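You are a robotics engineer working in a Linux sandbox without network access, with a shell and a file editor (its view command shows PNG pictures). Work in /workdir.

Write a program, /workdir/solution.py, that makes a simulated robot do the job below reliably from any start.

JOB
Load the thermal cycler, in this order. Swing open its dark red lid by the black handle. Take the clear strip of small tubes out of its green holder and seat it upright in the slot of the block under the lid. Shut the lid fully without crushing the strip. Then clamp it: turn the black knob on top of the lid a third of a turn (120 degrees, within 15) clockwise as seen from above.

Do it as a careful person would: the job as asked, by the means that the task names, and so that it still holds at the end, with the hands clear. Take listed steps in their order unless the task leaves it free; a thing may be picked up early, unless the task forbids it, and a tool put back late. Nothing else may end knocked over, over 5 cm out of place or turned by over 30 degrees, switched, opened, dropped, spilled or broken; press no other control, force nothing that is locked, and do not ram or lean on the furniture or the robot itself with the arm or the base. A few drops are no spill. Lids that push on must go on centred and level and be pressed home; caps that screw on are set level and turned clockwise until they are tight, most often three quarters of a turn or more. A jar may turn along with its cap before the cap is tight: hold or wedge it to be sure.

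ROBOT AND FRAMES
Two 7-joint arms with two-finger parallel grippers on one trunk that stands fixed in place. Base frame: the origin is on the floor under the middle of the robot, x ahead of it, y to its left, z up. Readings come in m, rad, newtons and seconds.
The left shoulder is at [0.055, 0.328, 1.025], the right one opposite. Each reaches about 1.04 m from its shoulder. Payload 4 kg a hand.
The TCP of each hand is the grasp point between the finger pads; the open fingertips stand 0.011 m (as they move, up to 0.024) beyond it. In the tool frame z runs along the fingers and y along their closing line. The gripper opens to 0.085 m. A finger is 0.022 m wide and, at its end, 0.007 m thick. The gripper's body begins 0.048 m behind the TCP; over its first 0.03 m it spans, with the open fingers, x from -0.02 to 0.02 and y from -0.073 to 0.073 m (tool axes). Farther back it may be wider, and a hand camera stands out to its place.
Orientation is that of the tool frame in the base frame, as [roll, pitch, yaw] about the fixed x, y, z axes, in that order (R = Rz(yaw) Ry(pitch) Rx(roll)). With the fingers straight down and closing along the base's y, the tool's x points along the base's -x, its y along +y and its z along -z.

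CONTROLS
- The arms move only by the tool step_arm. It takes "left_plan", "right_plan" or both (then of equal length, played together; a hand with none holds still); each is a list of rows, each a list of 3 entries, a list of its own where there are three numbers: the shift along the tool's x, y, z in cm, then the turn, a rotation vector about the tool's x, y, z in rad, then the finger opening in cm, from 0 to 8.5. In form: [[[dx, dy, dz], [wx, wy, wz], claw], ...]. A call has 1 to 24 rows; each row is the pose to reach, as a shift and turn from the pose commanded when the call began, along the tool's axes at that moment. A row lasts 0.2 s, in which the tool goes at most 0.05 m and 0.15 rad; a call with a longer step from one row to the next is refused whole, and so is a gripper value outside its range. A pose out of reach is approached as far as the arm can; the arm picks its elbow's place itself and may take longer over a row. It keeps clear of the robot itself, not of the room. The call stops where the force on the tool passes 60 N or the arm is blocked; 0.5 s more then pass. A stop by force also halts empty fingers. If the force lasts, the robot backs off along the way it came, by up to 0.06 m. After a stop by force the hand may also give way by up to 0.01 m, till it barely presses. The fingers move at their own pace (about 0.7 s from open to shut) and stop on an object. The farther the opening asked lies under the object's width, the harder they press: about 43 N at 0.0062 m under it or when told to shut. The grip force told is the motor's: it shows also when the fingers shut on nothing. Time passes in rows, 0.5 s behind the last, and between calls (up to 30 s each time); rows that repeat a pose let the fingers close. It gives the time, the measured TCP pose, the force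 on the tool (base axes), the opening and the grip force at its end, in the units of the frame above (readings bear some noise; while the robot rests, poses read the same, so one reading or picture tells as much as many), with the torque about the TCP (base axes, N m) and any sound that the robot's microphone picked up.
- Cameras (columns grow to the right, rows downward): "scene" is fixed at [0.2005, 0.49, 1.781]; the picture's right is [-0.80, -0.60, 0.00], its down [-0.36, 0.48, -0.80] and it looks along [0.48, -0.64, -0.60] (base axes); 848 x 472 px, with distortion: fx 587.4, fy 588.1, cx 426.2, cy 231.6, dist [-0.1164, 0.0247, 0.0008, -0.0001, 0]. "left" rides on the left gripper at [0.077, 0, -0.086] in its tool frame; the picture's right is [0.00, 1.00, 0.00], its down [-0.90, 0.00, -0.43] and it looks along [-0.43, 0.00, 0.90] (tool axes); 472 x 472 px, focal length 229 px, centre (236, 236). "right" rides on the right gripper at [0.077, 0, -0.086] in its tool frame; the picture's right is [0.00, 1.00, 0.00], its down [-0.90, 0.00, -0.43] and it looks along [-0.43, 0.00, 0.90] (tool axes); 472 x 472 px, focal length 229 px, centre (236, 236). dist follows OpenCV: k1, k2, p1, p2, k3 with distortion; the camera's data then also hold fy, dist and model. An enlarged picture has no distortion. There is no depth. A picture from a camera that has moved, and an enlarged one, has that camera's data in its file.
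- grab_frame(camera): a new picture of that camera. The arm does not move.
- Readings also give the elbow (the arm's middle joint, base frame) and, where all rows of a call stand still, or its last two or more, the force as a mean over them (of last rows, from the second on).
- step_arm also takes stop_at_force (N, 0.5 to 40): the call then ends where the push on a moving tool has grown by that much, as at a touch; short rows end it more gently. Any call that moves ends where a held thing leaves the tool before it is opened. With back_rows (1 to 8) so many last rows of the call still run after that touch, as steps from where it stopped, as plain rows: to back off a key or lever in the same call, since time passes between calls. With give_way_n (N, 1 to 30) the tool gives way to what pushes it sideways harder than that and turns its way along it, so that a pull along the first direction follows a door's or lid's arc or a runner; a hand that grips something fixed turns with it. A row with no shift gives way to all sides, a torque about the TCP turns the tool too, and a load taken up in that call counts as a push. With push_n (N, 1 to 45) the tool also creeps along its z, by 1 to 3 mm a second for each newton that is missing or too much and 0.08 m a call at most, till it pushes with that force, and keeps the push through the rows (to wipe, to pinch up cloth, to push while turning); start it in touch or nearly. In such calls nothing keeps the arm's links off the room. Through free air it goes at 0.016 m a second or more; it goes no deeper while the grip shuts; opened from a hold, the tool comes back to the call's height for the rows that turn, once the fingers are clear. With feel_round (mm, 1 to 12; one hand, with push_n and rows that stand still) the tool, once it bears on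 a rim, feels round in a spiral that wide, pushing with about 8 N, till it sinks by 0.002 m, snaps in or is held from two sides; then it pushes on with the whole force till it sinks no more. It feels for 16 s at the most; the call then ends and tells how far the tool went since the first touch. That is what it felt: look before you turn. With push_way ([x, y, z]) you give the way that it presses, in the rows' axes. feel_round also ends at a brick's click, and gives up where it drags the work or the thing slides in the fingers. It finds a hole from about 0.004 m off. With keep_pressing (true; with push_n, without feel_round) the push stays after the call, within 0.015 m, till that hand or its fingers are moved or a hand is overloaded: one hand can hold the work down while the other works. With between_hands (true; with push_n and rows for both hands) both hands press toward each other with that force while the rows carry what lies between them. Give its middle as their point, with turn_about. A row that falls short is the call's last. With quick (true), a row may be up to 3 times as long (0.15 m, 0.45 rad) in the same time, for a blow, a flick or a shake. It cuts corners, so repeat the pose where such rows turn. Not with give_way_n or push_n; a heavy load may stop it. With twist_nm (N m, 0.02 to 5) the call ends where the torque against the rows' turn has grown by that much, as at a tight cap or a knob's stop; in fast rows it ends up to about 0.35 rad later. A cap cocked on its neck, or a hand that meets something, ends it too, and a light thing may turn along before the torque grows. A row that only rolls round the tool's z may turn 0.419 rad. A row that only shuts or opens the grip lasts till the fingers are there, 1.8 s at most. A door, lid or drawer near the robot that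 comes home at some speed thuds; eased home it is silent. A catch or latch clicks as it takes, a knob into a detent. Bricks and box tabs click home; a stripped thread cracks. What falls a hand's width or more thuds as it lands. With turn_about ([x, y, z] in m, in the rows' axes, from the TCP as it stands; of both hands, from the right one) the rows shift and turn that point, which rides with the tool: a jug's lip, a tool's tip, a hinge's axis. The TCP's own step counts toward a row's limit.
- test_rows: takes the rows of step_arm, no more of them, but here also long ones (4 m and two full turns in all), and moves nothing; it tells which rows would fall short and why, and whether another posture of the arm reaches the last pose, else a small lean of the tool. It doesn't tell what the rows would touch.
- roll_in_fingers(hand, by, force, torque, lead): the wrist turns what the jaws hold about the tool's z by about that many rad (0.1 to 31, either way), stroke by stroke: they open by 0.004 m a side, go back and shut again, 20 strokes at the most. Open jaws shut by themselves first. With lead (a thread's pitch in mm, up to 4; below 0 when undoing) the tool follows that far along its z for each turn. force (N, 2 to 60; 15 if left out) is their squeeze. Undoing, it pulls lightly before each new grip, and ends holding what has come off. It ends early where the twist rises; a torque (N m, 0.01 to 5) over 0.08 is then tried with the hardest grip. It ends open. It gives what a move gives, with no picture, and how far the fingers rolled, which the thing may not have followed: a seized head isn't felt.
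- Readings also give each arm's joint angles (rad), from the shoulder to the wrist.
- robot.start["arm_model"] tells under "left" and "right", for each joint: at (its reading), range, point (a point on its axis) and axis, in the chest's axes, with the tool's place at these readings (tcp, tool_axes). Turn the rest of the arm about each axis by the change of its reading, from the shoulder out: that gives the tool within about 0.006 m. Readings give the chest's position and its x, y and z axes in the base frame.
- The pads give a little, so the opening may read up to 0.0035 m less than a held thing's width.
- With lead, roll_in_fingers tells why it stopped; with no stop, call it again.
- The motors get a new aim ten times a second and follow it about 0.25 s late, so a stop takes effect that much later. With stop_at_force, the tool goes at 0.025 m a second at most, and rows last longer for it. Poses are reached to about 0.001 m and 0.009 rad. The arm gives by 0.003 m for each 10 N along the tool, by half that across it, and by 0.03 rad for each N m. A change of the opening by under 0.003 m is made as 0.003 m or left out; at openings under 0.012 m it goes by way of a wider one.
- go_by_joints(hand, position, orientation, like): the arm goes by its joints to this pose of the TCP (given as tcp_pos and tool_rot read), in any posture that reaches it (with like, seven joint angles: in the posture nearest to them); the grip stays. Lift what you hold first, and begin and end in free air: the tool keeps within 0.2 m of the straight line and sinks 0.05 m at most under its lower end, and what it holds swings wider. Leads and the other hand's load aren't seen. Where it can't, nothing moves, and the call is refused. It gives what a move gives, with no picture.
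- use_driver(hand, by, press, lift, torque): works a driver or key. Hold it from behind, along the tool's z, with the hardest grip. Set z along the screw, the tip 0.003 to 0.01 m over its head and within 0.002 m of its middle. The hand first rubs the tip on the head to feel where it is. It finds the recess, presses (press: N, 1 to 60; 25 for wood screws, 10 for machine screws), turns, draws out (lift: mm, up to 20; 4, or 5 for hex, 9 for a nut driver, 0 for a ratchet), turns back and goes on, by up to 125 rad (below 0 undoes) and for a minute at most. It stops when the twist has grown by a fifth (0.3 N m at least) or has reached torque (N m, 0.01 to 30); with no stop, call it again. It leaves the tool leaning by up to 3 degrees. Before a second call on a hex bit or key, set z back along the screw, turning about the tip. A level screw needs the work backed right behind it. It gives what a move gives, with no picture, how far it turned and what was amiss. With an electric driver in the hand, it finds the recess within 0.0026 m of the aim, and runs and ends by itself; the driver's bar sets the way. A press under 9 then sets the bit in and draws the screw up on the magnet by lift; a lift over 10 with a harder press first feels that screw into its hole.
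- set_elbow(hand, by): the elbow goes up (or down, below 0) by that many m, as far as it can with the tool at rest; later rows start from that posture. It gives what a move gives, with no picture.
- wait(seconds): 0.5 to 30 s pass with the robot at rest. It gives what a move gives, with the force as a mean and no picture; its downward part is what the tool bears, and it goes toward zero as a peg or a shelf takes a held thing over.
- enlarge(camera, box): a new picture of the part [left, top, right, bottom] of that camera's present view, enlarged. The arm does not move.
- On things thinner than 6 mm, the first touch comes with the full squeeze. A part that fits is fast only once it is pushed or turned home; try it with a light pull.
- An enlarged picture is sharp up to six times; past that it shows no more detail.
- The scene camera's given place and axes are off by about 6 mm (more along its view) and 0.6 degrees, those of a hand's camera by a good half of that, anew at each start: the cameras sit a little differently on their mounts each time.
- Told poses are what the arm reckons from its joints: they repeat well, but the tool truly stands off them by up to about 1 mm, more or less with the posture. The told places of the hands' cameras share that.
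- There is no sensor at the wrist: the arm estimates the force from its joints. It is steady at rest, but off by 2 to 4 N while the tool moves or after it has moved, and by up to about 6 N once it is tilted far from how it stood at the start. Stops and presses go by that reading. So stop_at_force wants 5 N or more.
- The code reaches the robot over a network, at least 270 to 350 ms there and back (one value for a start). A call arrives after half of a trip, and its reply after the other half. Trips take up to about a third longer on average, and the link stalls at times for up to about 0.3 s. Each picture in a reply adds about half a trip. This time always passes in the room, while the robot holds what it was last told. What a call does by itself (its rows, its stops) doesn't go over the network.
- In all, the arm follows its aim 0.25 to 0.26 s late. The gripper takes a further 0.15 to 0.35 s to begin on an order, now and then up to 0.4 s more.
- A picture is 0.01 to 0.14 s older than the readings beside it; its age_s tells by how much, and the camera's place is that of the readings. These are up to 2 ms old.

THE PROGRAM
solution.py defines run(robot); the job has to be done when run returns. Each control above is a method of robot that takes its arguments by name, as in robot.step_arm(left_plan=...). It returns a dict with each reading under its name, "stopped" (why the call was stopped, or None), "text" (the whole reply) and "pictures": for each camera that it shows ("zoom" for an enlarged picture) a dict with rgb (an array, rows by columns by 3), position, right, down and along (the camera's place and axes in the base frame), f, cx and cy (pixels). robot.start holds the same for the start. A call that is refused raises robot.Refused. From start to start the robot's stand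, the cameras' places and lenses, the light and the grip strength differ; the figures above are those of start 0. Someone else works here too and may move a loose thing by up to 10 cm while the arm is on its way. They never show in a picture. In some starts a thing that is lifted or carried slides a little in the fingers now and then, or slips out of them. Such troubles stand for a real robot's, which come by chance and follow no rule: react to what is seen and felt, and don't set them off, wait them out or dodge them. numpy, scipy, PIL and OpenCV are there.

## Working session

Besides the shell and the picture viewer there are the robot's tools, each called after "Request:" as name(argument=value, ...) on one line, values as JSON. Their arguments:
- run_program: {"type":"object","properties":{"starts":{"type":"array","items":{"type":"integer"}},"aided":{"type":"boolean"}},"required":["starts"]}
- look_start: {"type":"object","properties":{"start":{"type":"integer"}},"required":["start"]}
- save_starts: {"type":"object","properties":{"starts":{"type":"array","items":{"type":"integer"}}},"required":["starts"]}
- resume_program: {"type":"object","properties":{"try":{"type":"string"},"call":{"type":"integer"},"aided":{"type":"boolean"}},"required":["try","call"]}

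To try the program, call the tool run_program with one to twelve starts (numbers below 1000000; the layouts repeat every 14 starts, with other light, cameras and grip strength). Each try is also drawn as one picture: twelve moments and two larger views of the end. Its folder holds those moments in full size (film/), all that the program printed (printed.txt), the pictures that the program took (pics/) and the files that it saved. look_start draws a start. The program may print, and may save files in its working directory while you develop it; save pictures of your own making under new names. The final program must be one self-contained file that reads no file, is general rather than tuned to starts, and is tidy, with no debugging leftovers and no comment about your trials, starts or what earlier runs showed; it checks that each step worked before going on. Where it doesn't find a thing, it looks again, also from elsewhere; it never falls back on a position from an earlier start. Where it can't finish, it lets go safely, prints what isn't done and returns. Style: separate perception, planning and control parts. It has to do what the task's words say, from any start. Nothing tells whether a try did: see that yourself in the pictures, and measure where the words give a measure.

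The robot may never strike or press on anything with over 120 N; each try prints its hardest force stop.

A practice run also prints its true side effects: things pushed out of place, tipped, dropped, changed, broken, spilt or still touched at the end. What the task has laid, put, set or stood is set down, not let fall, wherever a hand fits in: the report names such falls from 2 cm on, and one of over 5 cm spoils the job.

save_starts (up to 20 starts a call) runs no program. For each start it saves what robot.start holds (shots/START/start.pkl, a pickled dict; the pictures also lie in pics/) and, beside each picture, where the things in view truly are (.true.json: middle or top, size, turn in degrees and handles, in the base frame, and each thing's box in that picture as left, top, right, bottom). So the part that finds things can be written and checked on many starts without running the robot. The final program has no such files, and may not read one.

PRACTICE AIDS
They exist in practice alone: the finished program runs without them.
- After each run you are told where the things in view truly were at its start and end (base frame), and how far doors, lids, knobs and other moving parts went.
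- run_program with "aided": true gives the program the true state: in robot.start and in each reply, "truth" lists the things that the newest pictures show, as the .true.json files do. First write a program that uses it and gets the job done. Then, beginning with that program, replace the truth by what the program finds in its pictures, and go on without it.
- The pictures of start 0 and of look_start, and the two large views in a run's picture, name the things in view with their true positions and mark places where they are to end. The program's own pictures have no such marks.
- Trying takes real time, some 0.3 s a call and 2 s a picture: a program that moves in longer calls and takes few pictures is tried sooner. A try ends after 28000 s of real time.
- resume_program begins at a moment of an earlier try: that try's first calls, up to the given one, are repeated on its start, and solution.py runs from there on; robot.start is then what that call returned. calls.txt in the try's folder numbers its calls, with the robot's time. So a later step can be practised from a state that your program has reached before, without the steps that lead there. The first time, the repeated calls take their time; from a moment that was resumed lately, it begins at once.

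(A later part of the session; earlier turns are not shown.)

View /workdir/my/sc0.png

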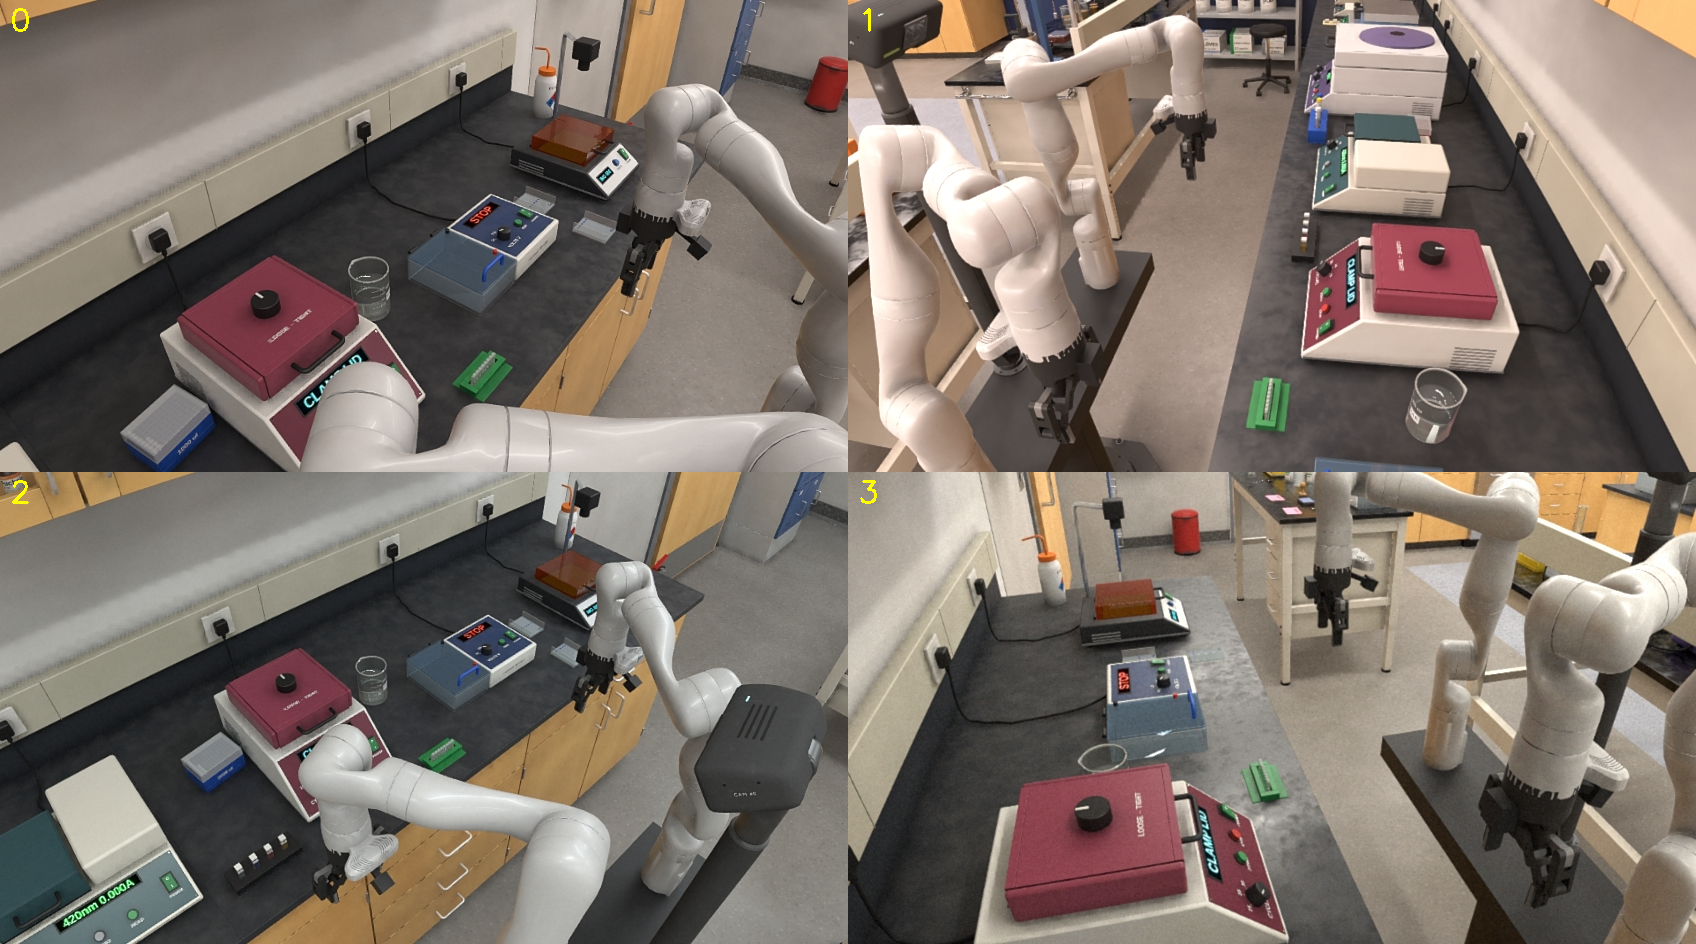

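View /workdir/my/sc1.png

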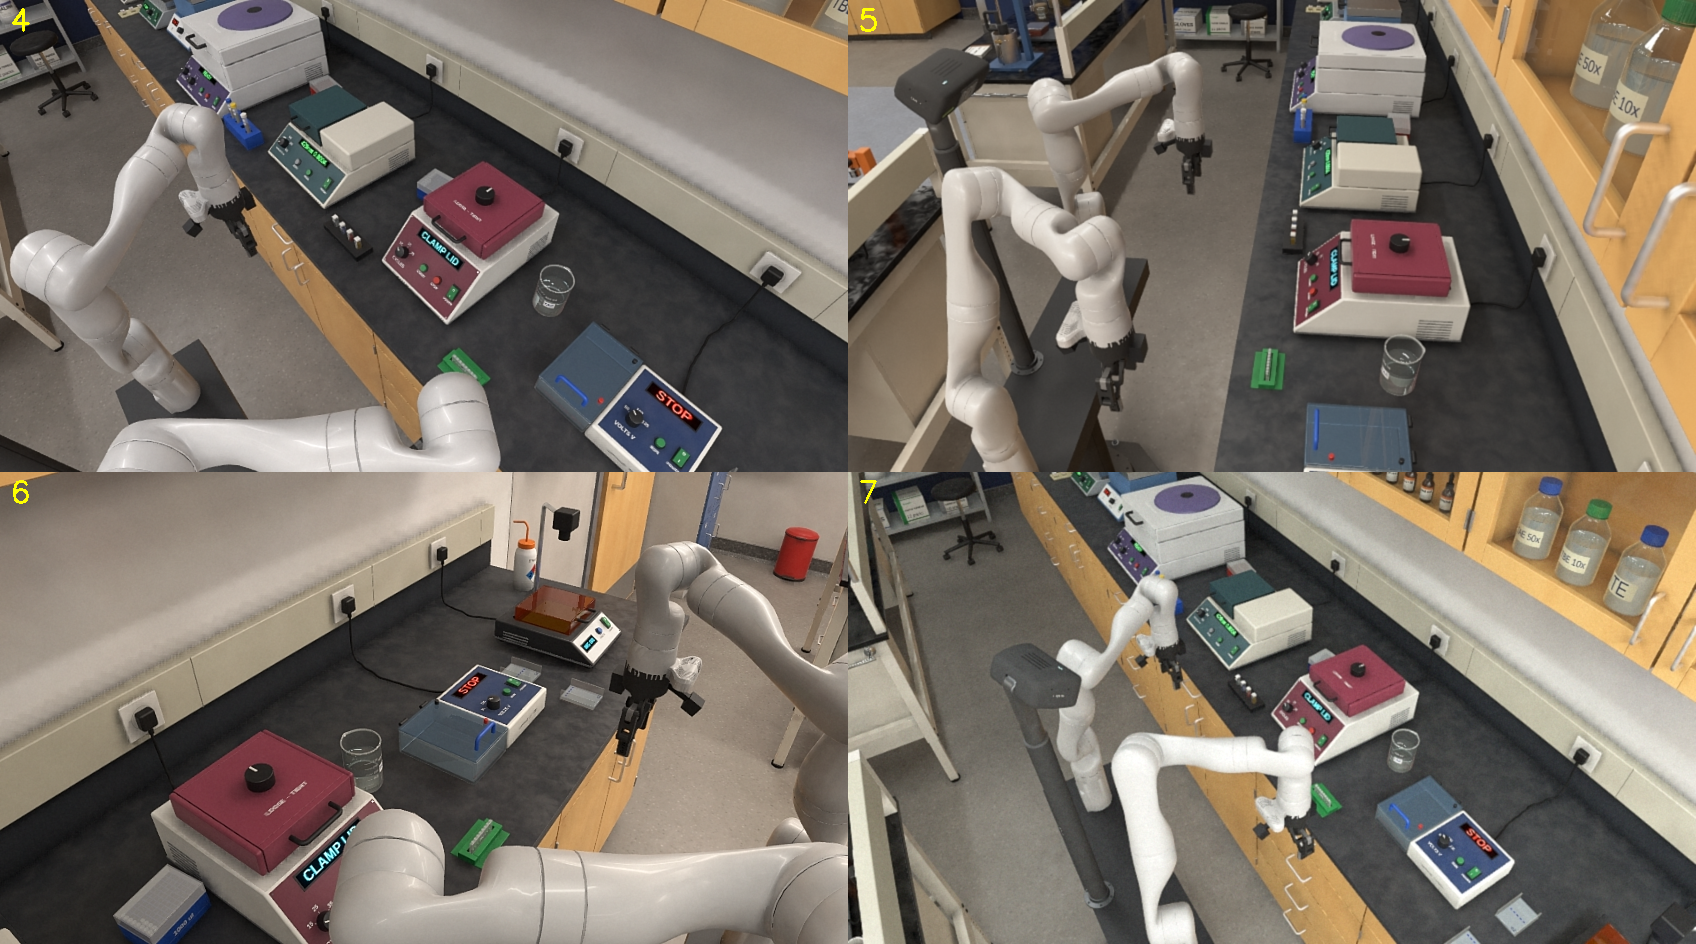

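View /workdir/my/sc2.png

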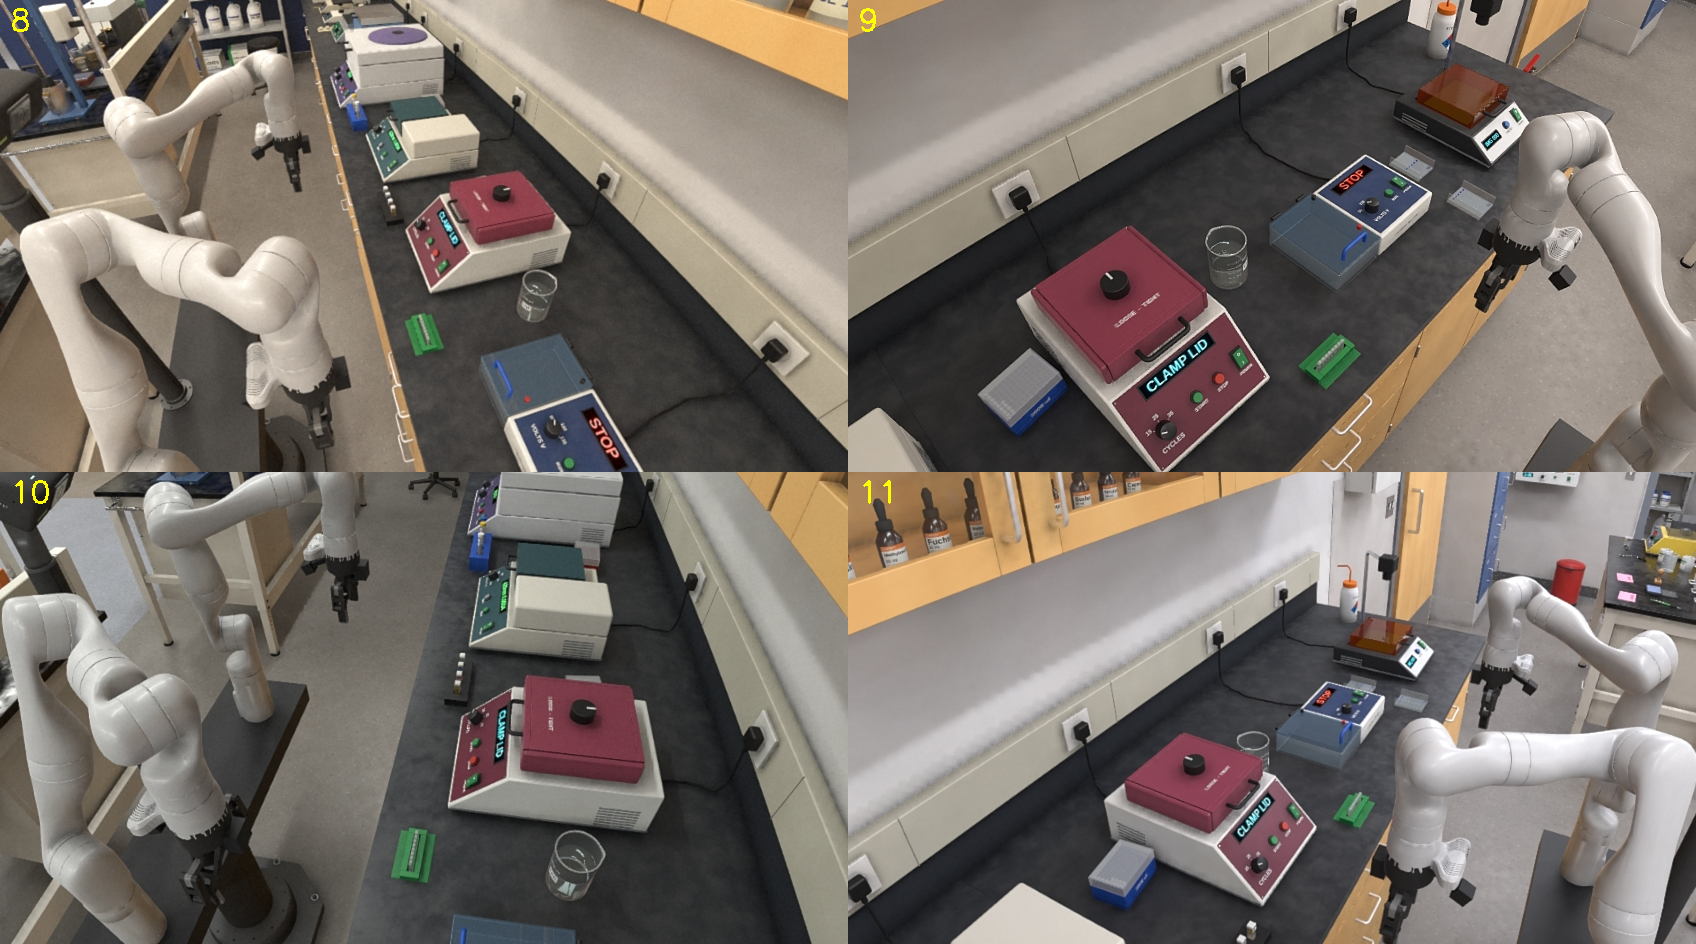

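View /workdir/my/sc3.png

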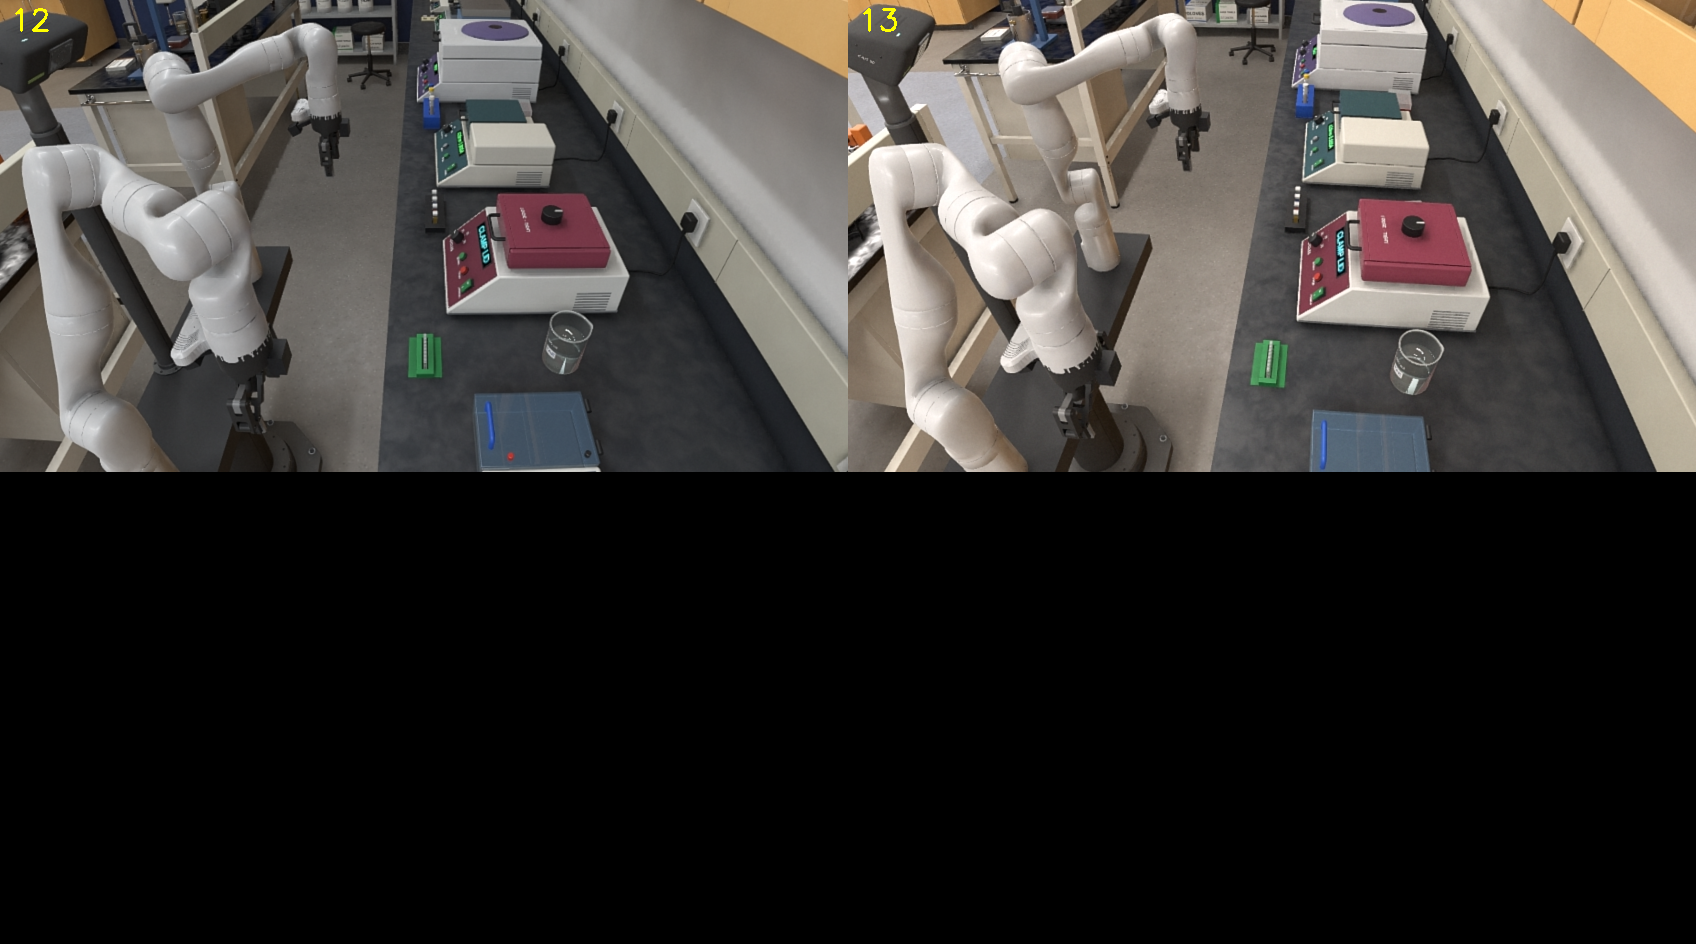

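```bash
cd /workdir; python3 -c "
import json
for i in range(14):
    T={}
    for c in ['scene','left','right']:
        for t in json.load(open(f'shots/{i}/pics/000_{c}.true.json'))['things']:
            T[t['name']]=t
    print('---',i, [n for n in T if not n.startswith(('cycler','reaction','strip'))])
    for n in ['cycler lid','cycler clamp knob','reaction tube strip','strip holder']:
        t=T.get(n)
        print('  ',n,{k:v for k,v in t.items() if k not in('name','box','moves','tilt')} if t else None)
"
```

```text
--- 0 ['cuvette', 'cuvette rack', 'gel tank volts dial', 'gel tank lid', 'gel tank run button']
   cycler lid {'centre': [0.849, 0.09, 1.078], 'handles': [[0.712, 0.09, 1.075]], 'axis': [0.0, 1.0, 0.0], 'pivot': [0.966, 0.09, 1.046], 'now': -0.0, 'shut_open': [0.0, 95.0]}
   cycler clamp knob {'centre': [0.85, 0.09, 1.108], 'handles': [[0.85, 0.09, 1.11]], 'axis': [0.0, 0.0, -1.0], 'pivot': [0.85, 0.09, 1.1], 'now': 0.0, 'shut_open': [0.0, 120.0]}
   reaction tube strip {'centre': [0.56, -0.15, 0.929], 'size': [0.076, 0.007, 0.03], 'yaw': -90.0, 'foot_top_z': [0.914, 0.944]}
   strip holder {'centre': [0.56, -0.15, 0.917], 'size': [0.104, 0.07, 0.015], 'yaw': -90.0, 'foot_top_z': [0.91, 0.925]}
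--- 1 ['cuvette', 'cuvette rack', 'photometer power switch', 'gel tank lid']
   cycler lid {'centre': [0.899, 0.09, 1.078], 'handles': [[0.762, 0.09, 1.075]], 'axis': [0.0, 1.0, 0.0], 'pivot': [1.016, 0.09, 1.046], 'now': -0.0, 'shut_open': [0.0, 95.0]}
   cycler clamp knob {'centre': [0.9, 0.09, 1.108], 'handles': [[0.9, 0.09, 1.11]], 'axis': [0.0, 0.0, -1.0], 'pivot': [0.9, 0.09, 1.1], 'now': 0.0, 'shut_open': [0.0, 120.0]}
   reaction tube strip {'centre': [0.61, -0.15, 0.929], 'size': [0.076, 0.007, 0.03], 'yaw': -90.0, 'foot_top_z': [0.914, 0.944]}
   strip holder {'centre': [0.61, -0.15, 0.917], 'size': [0.104, 0.07, 0.015], 'yaw': -90.0, 'foot_top_z': [0.91, 0.925]}
--- 2 ['cuvette', 'cuvette rack', 'gel tank volts dial', 'photometer power switch', 'gel tank lid']
   cycler lid {'centre': [0.899, 0.14, 1.078], 'handles': [[0.762, 0.14, 1.075]], 'axis': [0.0, 1.0, 0.0], 'pivot': [1.016, 0.14, 1.046], 'now': -0.0, 'shut_open': [0.0, 95.0]}
   cycler clamp knob {'centre': [0.9, 0.14, 1.108], 'handles': [[0.9, 0.14, 1.11]], 'axis': [0.0, 0.0, -1.0], 'pivot': [0.9, 0.14, 1.1], 'now': 0.0, 'shut_open': [0.0, 120.0]}
   reaction tube strip {'centre': [0.61, -0.1, 0.929], 'size': [0.076, 0.007, 0.03], 'yaw': -90.0, 'foot_top_z': [0.914, 0.944]}
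   strip holder {'centre': [0.61, -0.1, 0.917], 'size': [0.104, 0.07, 0.015], 'yaw': -90.0, 'foot_top_z': [0.91, 0.925]}
--- 3 ['cuvette', 'cuvette rack', 'gel tank volts dial', 'gel tank lid', 'gel tank run button']
   cycler lid {'centre': [0.849, 0.09, 1.078], 'handles': [[0.712, 0.09, 1.075]], 'axis': [0.0, 1.0, 0.0], 'pivot': [0.966, 0.09, 1.046], 'now': -0.0, 'shut_open': [0.0, 95.0]}
   cycler clamp knob {'centre': [0.85, 0.09, 1.108], 'handles': [[0.85, 0.09, 1.11]], 'axis': [0.0, 0.0, -1.0], 'pivot': [0.85, 0.09, 1.1], 'now': 0.0, 'shut_open': [0.0, 120.0]}
   reaction tube strip {'centre': [0.56, -0.15, 0.929], 'size': [0.076, 0.007, 0.03], 'yaw': -90.0, 'foot_top_z': [0.914, 0.944]}
   strip holder {'centre': [0.56, -0.15, 0.917], 'size': [0.104, 0.07, 0.015], 'yaw': -90.0, 'foot_top_z': [0.91, 0.925]}
--- 4 ['cuvette', 'cuvette rack', 'photometer power switch', 'gel tank volts dial', 'gel tank lid']
   cycler lid {'centre': [0.899, 0.09, 1.078], 'handles': [[0.762, 0.09, 1.075]], 'axis': [0.0, 1.0, 0.0], 'pivot': [1.016, 0.09, 1.046], 'now': -0.0, 'shut_open': [0.0, 95.0]}
   cycler clamp knob {'centre': [0.9, 0.09, 1.108], 'handles': [[0.9, 0.09, 1.11]], 'axis': [0.0, 0.0, -1.0], 'pivot': [0.9, 0.09, 1.1], 'now': 0.0, 'shut_open': [0.0, 120.0]}
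   reaction tube strip {'centre': [0.61, -0.15, 0.929], 'size': [0.076, 0.007, 0.03], 'yaw': -90.0, 'foot_top_z': [0.914, 0.944]}
   strip holder {'centre': [0.61, -0.15, 0.917], 'size': [0.104, 0.07, 0.015], 'yaw': -90.0, 'foot_top_z': [0.91, 0.925]}
--- 5 ['cuvette', 'cuvette rack', 'gel tank volts dial', 'photometer power switch', 'gel tank lid']
   cycler lid {'centre': [0.899, 0.14, 1.078], 'handles': [[0.762, 0.14, 1.075]], 'axis': [0.0, 1.0, 0.0], 'pivot': [1.016, 0.14, 1.046], 'now': -0.0, 'shut_open': [0.0, 95.0]}
   cycler clamp knob {'centre': [0.9, 0.14, 1.108], 'handles': [[0.9, 0.14, 1.11]], 'axis': [0.0, 0.0, -1.0], 'pivot': [0.9, 0.14, 1.1], 'now': 0.0, 'shut_open': [0.0, 120.0]}
   reaction tube strip {'centre': [0.61, -0.1, 0.929], 'size': [0.076, 0.007, 0.03], 'yaw': -90.0, 'foot_top_z': [0.914, 0.944]}
   strip holder {'centre': [0.61, -0.1, 0.917], 'size': [0.104, 0.07, 0.015], 'yaw': -90.0, 'foot_top_z': [0.91, 0.925]}
--- 6 ['cuvette', 'cuvette rack', 'photometer power switch', 'gel tank volts dial', 'gel tank lid', 'gel tank run button']
   cycler lid {'centre': [0.849, 0.09, 1.078], 'handles': [[0.712, 0.09, 1.075]], 'axis': [0.0, 1.0, 0.0], 'pivot': [0.966, 0.09, 1.046], 'now': -0.0, 'shut_open': [0.0, 95.0]}
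   cycler clamp knob {'centre': [0.85, 0.09, 1.108], 'handles': [[0.85, 0.09, 1.11]], 'axis': [0.0, 0.0, -1.0], 'pivot': [0.85, 0.09, 1.1], 'now': 0.0, 'shut_open': [0.0, 120.0]}
   reaction tube strip {'centre': [0.56, -0.15, 0.929], 'size': [0.076, 0.007, 0.03], 'yaw': -90.0, 'foot_top_z': [0.914, 0.944]}
   strip holder {'centre': [0.56, -0.15, 0.917], 'size': [0.104, 0.07, 0.015], 'yaw': -90.0, 'foot_top_z': [0.91, 0.925]}
--- 7 ['cuvette', 'cuvette rack', 'photometer power switch', 'gel tank volts dial', 'gel tank lid']
   cycler lid {'centre': [0.899, 0.09, 1.078], 'handles': [[0.762, 0.09, 1.075]], 'axis': [0.0, 1.0, 0.0], 'pivot': [1.016, 0.09, 1.046], 'now': -0.0, 'shut_open': [0.0, 95.0]}
   cycler clamp knob {'centre': [0.9, 0.09, 1.108], 'handles': [[0.9, 0.09, 1.11]], 'axis': [0.0, 0.0, -1.0], 'pivot': [0.9, 0.09, 1.1], 'now': 0.0, 'shut_open': [0.0, 120.0]}
   reaction tube strip {'centre': [0.61, -0.15, 0.929], 'size': [0.076, 0.007, 0.03], 'yaw': -90.0, 'foot_top_z': [0.914, 0.944]}
   strip holder {'centre': [0.61, -0.15, 0.917], 'size': [0.104, 0.07, 0.015], 'yaw': -90.0, 'foot_top_z': [0.91, 0.925]}
--- 8 ['cuvette', 'cuvette rack', 'gel tank volts dial', 'photometer power switch', 'gel tank lid']
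   cycler lid {'centre': [0.899, 0.14, 1.078], 'handles': [[0.762, 0.14, 1.075]], 'axis': [0.0, 1.0, 0.0], 'pivot': [1.016, 0.14, 1.046], 'now': -0.0, 'shut_open': [0.0, 95.0]}
   cycler clamp knob {'centre': [0.9, 0.14, 1.108], 'handles': [[0.9, 0.14, 1.11]], 'axis': [0.0, 0.0, -1.0], 'pivot': [0.9, 0.14, 1.1], 'now': 0.0, 'shut_open': [0.0, 120.0]}
   reaction tube strip {'centre': [0.61, -0.1, 0.929], 'size': [0.076, 0.007, 0.03], 'yaw': -90.0, 'foot_top_z': [0.914, 0.944]}
   strip holder {'centre': [0.61, -0.1, 0.917], 'size': [0.104, 0.07, 0.015], 'yaw': -90.0, 'foot_top_z': [0.91, 0.925]}
--- 9 ['cuvette', 'cuvette rack', 'gel tank volts dial', 'gel tank lid', 'photometer read button', 'gel tank run button']
   cycler lid {'centre': [0.849, 0.09, 1.078], 'handles': [[0.712, 0.09, 1.075]], 'axis': [0.0, 1.0, 0.0], 'pivot': [0.966, 0.09, 1.046], 'now': -0.0, 'shut_open': [0.0, 95.0]}
   cycler clamp knob {'centre': [0.85, 0.09, 1.108], 'handles': [[0.85, 0.09, 1.11]], 'axis': [0.0, 0.0, -1.0], 'pivot': [0.85, 0.09, 1.1], 'now': 0.0, 'shut_open': [0.0, 120.0]}
   reaction tube strip {'centre': [0.56, -0.15, 0.929], 'size': [0.076, 0.007, 0.03], 'yaw': -90.0, 'foot_top_z': [0.914, 0.944]}
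   strip holder {'centre': [0.56, -0.15, 0.917], 'size': [0.104, 0.07, 0.015], 'yaw': -90.0, 'foot_top_z': [0.91, 0.925]}
--- 10 ['cuvette', 'cuvette rack', 'photometer power switch', 'gel tank volts dial', 'gel tank lid']
   cycler lid {'centre': [0.899, 0.09, 1.078], 'handles': [[0.762, 0.09, 1.075]], 'axis': [0.0, 1.0, 0.0], 'pivot': [1.016, 0.09, 1.046], 'now': -0.0, 'shut_open': [0.0, 95.0]}
   cycler clamp knob {'centre': [0.9, 0.09, 1.108], 'handles': [[0.9, 0.09, 1.11]], 'axis': [0.0, 0.0, -1.0], 'pivot': [0.9, 0.09, 1.1], 'now': 0.0, 'shut_open': [0.0, 120.0]}
   reaction tube strip {'centre': [0.61, -0.15, 0.929], 'size': [0.076, 0.007, 0.03], 'yaw': -90.0, 'foot_top_z': [0.914, 0.944]}
   strip holder {'centre': [0.61, -0.15, 0.917], 'size': [0.104, 0.07, 0.015], 'yaw': -90.0, 'foot_top_z': [0.91, 0.925]}
--- 11 ['cuvette', 'cuvette rack', 'gel tank volts dial', 'gel tank lid']
   cycler lid {'centre': [0.899, 0.14, 1.078], 'handles': [[0.762, 0.14, 1.075]], 'axis': [0.0, 1.0, 0.0], 'pivot': [1.016, 0.14, 1.046], 'now': -0.0, 'shut_open': [0.0, 95.0]}
   cycler clamp knob {'centre': [0.9, 0.14, 1.108], 'handles': [[0.9, 0.14, 1.11]], 'axis': [0.0, 0.0, -1.0], 'pivot': [0.9, 0.14, 1.1], 'now': 0.0, 'shut_open': [0.0, 120.0]}
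   reaction tube strip {'centre': [0.61, -0.1, 0.929], 'size': [0.076, 0.007, 0.03], 'yaw': -90.0, 'foot_top_z': [0.914, 0.944]}
   strip holder {'centre': [0.61, -0.1, 0.917], 'size': [0.104, 0.07, 0.015], 'yaw': -90.0, 'foot_top_z': [0.91, 0.925]}
--- 12 ['cuvette', 'cuvette rack', 'gel tank volts dial', 'photometer power switch', 'gel tank lid']
   cycler lid {'centre': [0.899, 0.14, 1.078], 'handles': [[0.762, 0.14, 1.075]], 'axis': [0.0, 1.0, 0.0], 'pivot': [1.016, 0.14, 1.046], 'now': -0.0, 'shut_open': [0.0, 95.0]}
   cycler clamp knob {'centre': [0.9, 0.14, 1.108], 'handles': [[0.9, 0.14, 1.11]], 'axis': [0.0, 0.0, -1.0], 'pivot': [0.9, 0.14, 1.1], 'now': 0.0, 'shut_open': [0.0, 120.0]}
   reaction tube strip {'centre': [0.61, -0.1, 0.929], 'size': [0.076, 0.007, 0.03], 'yaw': -90.0, 'foot_top_z': [0.914, 0.944]}
   strip holder {'centre': [0.61, -0.1, 0.917], 'size': [0.104, 0.07, 0.015], 'yaw': -90.0, 'foot_top_z': [0.91, 0.925]}
--- 13 ['cuvette', 'cuvette rack', 'gel tank volts dial', 'photometer power switch', 'gel tank lid']
   cycler lid {'centre': [0.899, 0.14, 1.078], 'handles': [[0.762, 0.14, 1.075]], 'axis': [0.0, 1.0, 0.0], 'pivot': [1.016, 0.14, 1.046], 'now': -0.0, 'shut_open': [0.0, 95.0]}
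   cycler clamp knob {'centre': [0.9, 0.14, 1.108], 'handles': [[0.9, 0.14, 1.11]], 'axis': [0.0, 0.0, -1.0], 'pivot': [0.9, 0.14, 1.1], 'now': 0.0, 'shut_open': [0.0, 120.0]}
   reaction tube strip {'centre': [0.61, -0.1, 0.929], 'size': [0.076, 0.007, 0.03], 'yaw': -90.0, 'foot_top_z': [0.914, 0.944]}
   strip holder {'centre': [0.61, -0.1, 0.917], 'size': [0.104, 0.07, 0.015], 'yaw': -90.0, 'foot_top_z': [0.91, 0.925]}
```

```bash
mkdir -p /workdir/dev && cd /workdir/dev && cat > lib0.py <<'EOF'
import numpy as np, cv2, pickle, json
from scipy.spatial.transform import Rotation as Rot

def rpy(r): return Rot.from_euler('xyz', r).as_matrix()
def rv(v): return Rot.from_rotvec(np.asarray(v,float)).as_matrix()
def tool(pitch, yaw=0., roll=0.):
    """pitch below horizontal (deg); roll 0: camera above (tool x up), closing line level"""
    p,y,r=np.radians([pitch,yaw,roll])
    z=np.array([np.cos(p),0,-np.sin(p)]); x=np.array([np.sin(p),0,np.cos(p)]); yy=np.cross(z,x)
    return rv([0,0,y])@np.c_[x,yy,z]@rv([0,0,r])
class Arm:
    def __init__(s, robot, side):
        s.r=robot; s.side=side; s.last=robot.start; s.claw=s.last[side+'_gripper_width']*100; s.claw=min(s.claw,8.5)
    @property
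    def p(s): return np.array(s.last[s.side+'_tcp_pos'])
    @property
    def R(s): return rpy(s.last[s.side+'_tool_rot'])
    def show(s,tag=''):
        l=s.last; k=s.side
        print(tag,'t',l['time_s'],'p',l[k+'_tcp_pos'],'z',s.R[:,2].round(3),'F',l[k+'_wrist_force'],'T',l[k+'_torque'],'w',l[k+'_gripper_width'],l[k+'_gripper_force'],'q',l[k+'_joint angles'],'stop',l['stopped'])
    def rows(s, poses, claw=None, **kw):
        if claw is not None: s.claw=claw
        for i in range(0,len(poses),24):
            p0,R0=s.p,s.R
            rows=[[list(map(float,100*R0.T@(p-p0))), list(map(float,Rot.from_matrix(R0.T@R).as_rotvec())), float(s.claw)] for p,R in poses[i:i+24]]
            s.last=s.r.step_arm(**{s.side+'_plan':rows},**kw)
            if s.last['stopped']: break
        return s.last
    def line(s,p,R=None,step=0.04,turn=0.12,start=None):
        p0,R0=start or (s.p,s.R)
        R=R0 if R is None else R
        p=np.array(p,float)
        w=Rot.from_matrix(R0.T@R).as_rotvec()
        n=max(1,int(np.ceil(max(np.linalg.norm(p-p0)/step,np.linalg.norm(w)/turn))))
        return [(p0+(p-p0)*k/n,R0@rv(w*k/n)) for k in range(1,n+1)]
    def move(s,p,R=None,step=0.04,turn=0.12,claw=None,**kw):
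        return s.rows(s.line(p,R,step,turn),claw,**kw)
    def grip(s,claw):
        s.claw=claw
        s.last=s.r.step_arm(**{s.side+'_plan':[[[0,0,0],[0,0,0],claw]]})
        return s.last
    def joints(s,p,R,like=None):
        kw={} if like is None else {'like':[float(v) for v in like]}
        s.last=s.r.go_by_joints(hand=s.side,position=[float(v) for v in p],orientation=[float(v) for v in Rot.from_matrix(R).as_euler('xyz')],**kw)
        return s.last
def proj(c,P):
    d=np.atleast_2d(P)-c['position']
    x=d@c['right']/(d@c['along']); y=d@c['down']/(d@c['along'])
    if 'dist' in c and c['dist'] is not None:
        k1,k2,p1,p2,k3=c['dist']; r2=x*x+y*y; k=1+k1*r2+k2*r2**2+k3*r2**3
        x,y=x*k+2*p1*x*y+p2*(r2+2*x*x), y*k+p1*(r2+2*y*y)+2*p2*x*y
    return np.c_[c['f']*x+c['cx'],c.get('fy',c['f'])*y+c['cy']]
def thing(rep,name):
    tr=rep['truth']
    if isinstance(tr,dict): tr=tr.get('things',tr)
    for t in tr:
        if t['name']==name: return t
def zoom(robot,cam,pic,P,half):
    u,v=proj(pic,np.array(P))[0]
    H,W=pic['rgb'].shape[:2]
    u=np.clip(u,half,W-half); v=np.clip(v,half,H-half)
    return robot.enlarge(camera=cam,box=[int(u-half),int(v-half),int(u+half),int(v+half)])['pictures']['zoom']
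EOF
cat > kin.py <<'EOF'
import numpy as np, pickle
from lib0 import *
from scipy.optimize import least_squares
S=pickle.load(open('/workdir/shots/0/start.pkl','rb'))
def fk(q,side='left',pts=False):
    m=S['arm_model'][side]; R=np.eye(3); t=np.zeros(3); P=[]
    for a,p,q0,qi in zip(m['axis'],m['point'],m['at'],q):
        a=np.array(a)/np.linalg.norm(a); p=np.array(p)
        P.append(R@p+t+S['chest position'])
        Ri=rv(a*(qi-q0)); t=t+R@(p-Ri@p); R=R@Ri
    T=R@np.array(m['tcp'])+t+S['chest position']; RR=R@np.array(m['tool_axes']).T
    return (T,RR,np.array(P)) if pts else (T,RR)
def ik(p,R,q0,side='left',w=0.003):
    lo,hi=np.array(S['arm_model'][side]['range']).T
    q0=np.clip(q0,lo+1e-3,hi-1e-3)
    def f(q):
        T,RR=fk(q,side); return np.r_[T-p,0.3*Rot.from_matrix(RR@R.T).as_rotvec(),w*(q-q0)]
    r=least_squares(f,q0,bounds=(lo,hi)); return r.x,np.linalg.norm(r.fun[:6])
if __name__=='__main__':
    q=np.array(S['arm_model']['left']['at'])
    T,R,P=fk(q,pts=True); print(T,R,P)
    print(np.linalg.norm(P[3]-P[1]),np.linalg.norm(P[5]-P[3]),np.linalg.norm(T-P[5]))
    print(tool(90,0,180).round(2))
    for name,p,R in [('look',[0.6,0.09,1.2],tool(45,0,180)),('look up',[0.6,0.09,1.2],tool(45,0,0)),('hand+',[0.762,0.09,1.075],tool(10,0,90)),('hand-',[0.762,0.09,1.075],tool(10,0,-90)),('slot',[0.9,0.09,1.06],tool(40,0,180)),('slot up',[0.9,0.09,1.06],tool(40,0,0)),('strip',[0.56,-0.15,0.935],tool(40,0,180)),('strip up',[0.56,-0.15,0.935],tool(40,0,0))]:
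        qq,e=ik(np.array(p),R,q); print(name,qq.round(2),round(e,4),fk(qq,pts=True)[2][3].round(2))
EOF
python3 kin.py
```

```text
[0.3737 0.3357 1.1292] [[-1.0e+00  4.0e-04  0.0e+00]
 [ 4.0e-04  1.0e+00  2.2e-03]
 [ 0.0e+00  2.2e-03 -1.0e+00]] [[0.0602 0.33   0.8965]
 [0.0551 0.3282 1.0249]
 [0.0749 0.2532 1.2206]
 [0.1039 0.1753 1.4139]
 [0.2838 0.2797 1.4296]
 [0.3736 0.3351 1.4387]
 [0.3737 0.3354 1.2713]]
0.42080975511506385 0.3144664847006752 0.3095005977377102
[[-1. -0.  0.]
 [-0.  1.  0.]
 [-0. -0. -1.]]
look [-1.67 -0.7  -1.38  1.39 -0.82  1.05 -2.99] 0.0 [0.08 0.05 1.34]
look up [-1.87 -0.31 -2.18  1.4   0.06  0.83 -0.45] 0.0001 [0.09 0.2  1.42]
hand+ [-1.91 -1.14 -1.71  1.73 -2.74  0.43 -3.05] 0.0002 [ 0.18 -0.04  1.2 ]
hand- [-1.97 -0.97 -1.95  1.74  0.   -0.39 -2.47] 0.0001 [0.18 0.   1.26]
slot [-2.46 -1.21 -1.5   0.71 -1.46  1.01 -3.05] 0.0023 [0.36 0.07 1.17]
slot up [-2.58 -0.99 -2.37  0.7  -0.51  0.74 -0.15] 0.0002 [0.35 0.13 1.25]
strip [-1.49 -1.45 -1.35  1.59 -1.54  0.91 -3.05] 0.0398 [ 0.02 -0.09  1.07]
strip up [-1.7  -0.9  -2.36  1.42  0.29  0.5  -1.27] 0.0001 [ 0.09 -0.    1.28]
```

```bash
cd /workdir/dev && cat > e1.py <<'EOF'
def run(robot):
    A=Arm(robot,'left')
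    print(robot.start.keys())
    lid=thing(robot.start,'cycler lid'); h=np.array(lid['handles'][0]); piv=np.array(lid['pivot'])
    st=np.array(thing(robot.start,'reaction tube strip')['centre'])
    sc=robot.start['pictures']['scene']
    zoom(robot,'scene',sc,h+[0.08,0,0],100)
    zoom(robot,'scene',sc,st,40)
    A.joints([0.55,0.15,1.25],tool(35,0,0),like=[-1.87,-0.31,-2.18,1.4,0.06,0.83,-0.45]); A.show('look'); print(A.last['text'])
    A.move(h+[-0.02,0,0.14],tool(35,0,0)); A.show(); print(A.last['text']); print(A.last.keys(), A.last['pictures'].keys())
    p=robot.grab_frame(camera='left')['pictures']['left']
    zoom(robot,'left',p,h,80)
    zoom(robot,'left',p,h+[0.138,0,0.04],60)
    A.move(h+[-0.15,0,0.10],tool(30,0,0)); A.show()
    A.move(st+[-0.03,0,0.20],tool(40,0,0)); A.show()
    A.move(st+[-0.03,0,0.06],tool(40,0,0)); A.show()
    p=robot.grab_frame(camera='left')['pictures']['left']
    zoom(robot,'left',p,st,100)
    A.move(st+[-0.10,0,0.02],tool(10,0,0)); A.show()
    p=robot.grab_frame(camera='left')['pictures']['left']
    zoom(robot,'left',p,st,70)
EOF
cat lib0.py e1.py > ../solution.py
```

```text
(no output)
```

Request:
run_program(starts=[1], aided=true)

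```text
start 1: the program ran to its end; ended at 24 s after 15 calls; force stops 0; side effects: none; picture: runs/002_start1/film.png
truly, at the start (base frame, m): cycler lid middle [0.899, 0.09, 1.078], turned to -0.0 degrees (shut 0.0, open 95.0); reaction tube strip middle [0.61, -0.15, 0.929], turned -90.0 degrees; cycler clamp knob middle [0.9, 0.09, 1.108], turned to 0.0 degrees (shut 0.0, open 120.0); cuvette middle [0.64, 0.332, 0.939], turned -90.0 degrees; cuvette middle [0.64, 0.368, 0.939], turned -90.0 degrees; cuvette middle [0.64, 0.296, 0.939], turned -90.0 degrees; cuvette middle [0.64, 0.404, 0.939], turned -90.0 degrees; cuvette rack middle [0.64, 0.35, 0.921], turned -90.0 degrees; strip holder middle [0.61, -0.15, 0.917], turned -90.0 degrees; cycler cycles dial middle [0.693, 0.17, 0.981], turned to 0.0 degrees (shut 0.0, open 120.0); photometer power switch middle [0.696, 0.53, 0.97], turned to 7.0 degrees (shut -7.0, open 7.0); cycler start button middle [0.702, 0.095, 0.98], slid to -0.0 (shut 0.0, open 0.004); gel tank lid middle [0.795, -0.35, 0.976], turned to -0.0 degrees (shut 0.0, open 105.0)
truly, at the end (base frame, m): cycler lid middle [0.899, 0.09, 1.078], turned to -0.0 degrees (shut 0.0, open 95.0); reaction tube strip middle [0.61, -0.15, 0.929], turned -90.0 degrees; cycler clamp knob middle [0.9, 0.09, 1.108], turned to 0.0 degrees (shut 0.0, open 120.0); strip holder middle [0.61, -0.15, 0.917], turned -90.0 degrees; cycler power switch middle [0.703, -0.008, 0.983], turned to 7.0 degrees (shut -7.0, open 7.0); cycler stop button middle [0.702, 0.045, 0.98], slid to -0.0 (shut 0.0, open 0.004); cycler start button middle [0.702, 0.095, 0.98], slid to -0.0 (shut 0.0, open 0.004); gel bench top drawer middle [0.771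, -0.15, 0.753], slid to 0.0 (shut 0.0, open 0.4); gel tank lid middle [0.795, -0.35, 0.976], turned to -0.0 degrees (shut 0.0, open 105.0); cycler cycles dial middle [0.693, 0.17, 0.981], turned to 0.0 degrees (shut 0.0, open 120.0); glass beaker middle [0.9, -0.16, 0.965], turned -90.0 degrees; thermal cycler middle [0.86, 0.09, 0.982], turned -90.0 degrees
truly, parts that move: cycler lid turns from 0 (shut) to 95 (open) degrees: -0 at the start, -0 to -0 on the way, -0 at the end; cycler clamp knob turns from 0 (shut) to 120 (open) degrees: 0 at the start, 0 to 0 on the way, 0 at the end; cycler cycles dial turns from 0 (shut) to 120 (open) degrees: 0 at the start, 0 to 0 on the way, 0 at the end; photometer power switch turns from -7 (shut) to 7 (open) degrees: 7 at the start, 7 to 7 on the way, 7 at the end; cycler start button slides from 0 (shut) to 4 (open) mm: -0 at the start, -0 to -0 on the way, -0 at the end; gel tank lid turns from 0 (shut) to 105 (open) degrees: -0 at the start, -0 to -0 on the way, -0 at the end; cycler stop button slides from 0 (shut) to 4 (open) mm: -0 at the start, -0 to -0 on the way, -0 at the end; cycler power switch turns from -7 (shut) to 7 (open) degrees: 7 at the start, 7 to 7 on the way, 7 at the end
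3.14]
right_wrist_force: [0.4, -0.2, 0.8]
right_torque: [0.1, 0.02, -0.01]
right_gripper_width: 0.0852
right_gripper_force: 0.1
right_joint angles: [-1.915, -0.384, -1.332, 1.569, -0.375, 1.662, -2.576]
right_elbow: [0.1059, -0.1731, 1.4131]
chest position: [0.0, 0.0, 1.0249]
chest axes: [[1.0, 0.0, 0.0], [0.0, 1.0, 0.0], [0.0, 0.0, 1.0]]
 t 9.1 p [0.7424, 0.0903, 1.2151] z [ 0.82   0.003 -0.572] F [-0.4, 0.6, -0.8] T [-0.04, -0.02, 0.03] w 0.0852 0.0 q [-2.217, -0.536, -2.286, 1.161, -0.176, 0.663, -0.269] stop None
time_s: 9.1
left_tcp_pos: [0.7424, 0.0903, 1.2151]
left_tool_rot: [-3.14, -0.962, 0.002]
left_wrist_force: [-0.4, 0.6, -0.8]
left_torque: [-0.04, -0.02, 0.03]
left_gripper_width: 0.0852
left_gripper_force: 0.0
left_joint angles: [-2.217, -0.536, -2.286, 1.161, -0.176, 0.663, -0.269]
left_elbow: [0.1789, 0.145, 1.384]
right_tcp_pos: [0.3739, -0.3351, 1.1295]
right_tool_rot: [3.141, 0.002, -3.14]
right_wrist_force: [-0.2, -1.2, 0.4]
right_torque: [0.18, 0.01, -0.04]
right_gripper_width: 0.0852
right_gripper_force: 0.0
right_joint angles: [-1.915, -0.384, -1.332, 1.569, -0.375, 1.66, -2.574]
right_elbow: [0.1059, -0.1731, 1.4131]
left joints allow a turn about the tool's z of: [3.665, -3.316]
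chest position: [0.0, 0.0, 1.0249]
chest axes: [[1.0, 0.0, 0.0], [0.0, 1.0, 0.0], [0.0, 0.0, 1.0]]
dict_keys(['stopped', 'text', 'time_s', 'left_tcp_pos', 'left_tool_rot', 'left_wrist_force', 'left_torque', 'left_gripper_width', 'left_gripper_force', 'left_joint angles', 'left_elbow', 'right_tcp_pos', 'right_tool_rot', 'right_wrist_force', 'right_torque', 'right_gripper_width', 'right_gripper_force', 'right_joint angles', 'right_elbow', "left joints allow a turn about the tool's z of", 'chest position', 'chest axes', 'truth', 'pictures']) dict_keys([])
 t 12.2 p [0.6109, 0.0907, 1.1756] z [ 0.866 -0.002 -0.5  ] F [-0.9, -1.0, -0.1] T [0.16, -0.02, 0.33] w 0.0852 0.1 q [-1.55, -0.429, -1.801, 1.717, 0.03, 0.333, -0.524] stop None
 t 14.6 p [0.5806, -0.1501, 1.1276] z [ 0.766  0.003 -0.643] F [-0.2, 0.4, -0.5] T [0.0, 0.0, 0.12] w 0.0852 0.0 q [-1.693, -0.801, -2.059, 1.047, -0.134, 0.922, -0.75] stop None
 t 16.2 p [0.579, -0.1504, 0.9903] z [ 0.768  0.001 -0.64 ] F [0.3, 0.7, -0.9] T [-0.14, -0.07, 0.13] w 0.0852 0.0 q [-1.642, -0.942, -2.084, 1.316, -0.182, 0.604, -0.838] stop None
 t 22.5 p [0.5215, -0.1499, 0.9561] z [ 0.964 -0.004 -0.266] F [-0.6, -0.4, -0.1] T [0.09, 0.15, 0.3] w 0.0852 0.1 q [-1.494, -2.065, -0.698, 1.632, -1.67, 1.15, -0.4] stop None
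```

```bash
cd /workdir; ls -R runs | head -60; cat runs/002_start1/calls.txt | cut -c1-200
```

```text
runs:
002_start1

runs/002_start1:
calls.txt
film
film.png
pics
printed.txt
solution.py

runs/002_start1/film:
00_0s.png
01_0s.png
02_6s.png
03_6s.png
04_6s.png
05_12s.png
06_12s.png
07_23s.png
08_23s.png
09_23s.png
10_24s.png
11_24s.png

runs/002_start1/pics:
000_left.json
000_left.png
000_right.json
000_right.png
000_scene.json
000_scene.png
001_zoom.json
001_zoom.png
002_zoom.json
002_zoom.png
006_left.json
006_left.png
007_zoom.json
007_zoom.png
008_zoom.json
008_zoom.png
013_left.json
013_left.png
014_zoom.json
014_zoom.png
017_left.json
017_left.png
018_zoom.json
018_zoom.png
1 0.2 s enlarge
2 0.7 s enlarge
3 6.4 s go_by_joints
4 9.1 s step_arm
5 9.4 s grab_frame
6 9.8 s enlarge
7 10.3 s enlarge
8 12.2 s step_arm
9 14.6 s step_arm
10 16.2 s step_arm
11 16.5 s grab_frame
12 16.9 s enlarge
13 22.5 s step_arm
14 22.8 s grab_frame
15 23.2 s enlarge
```

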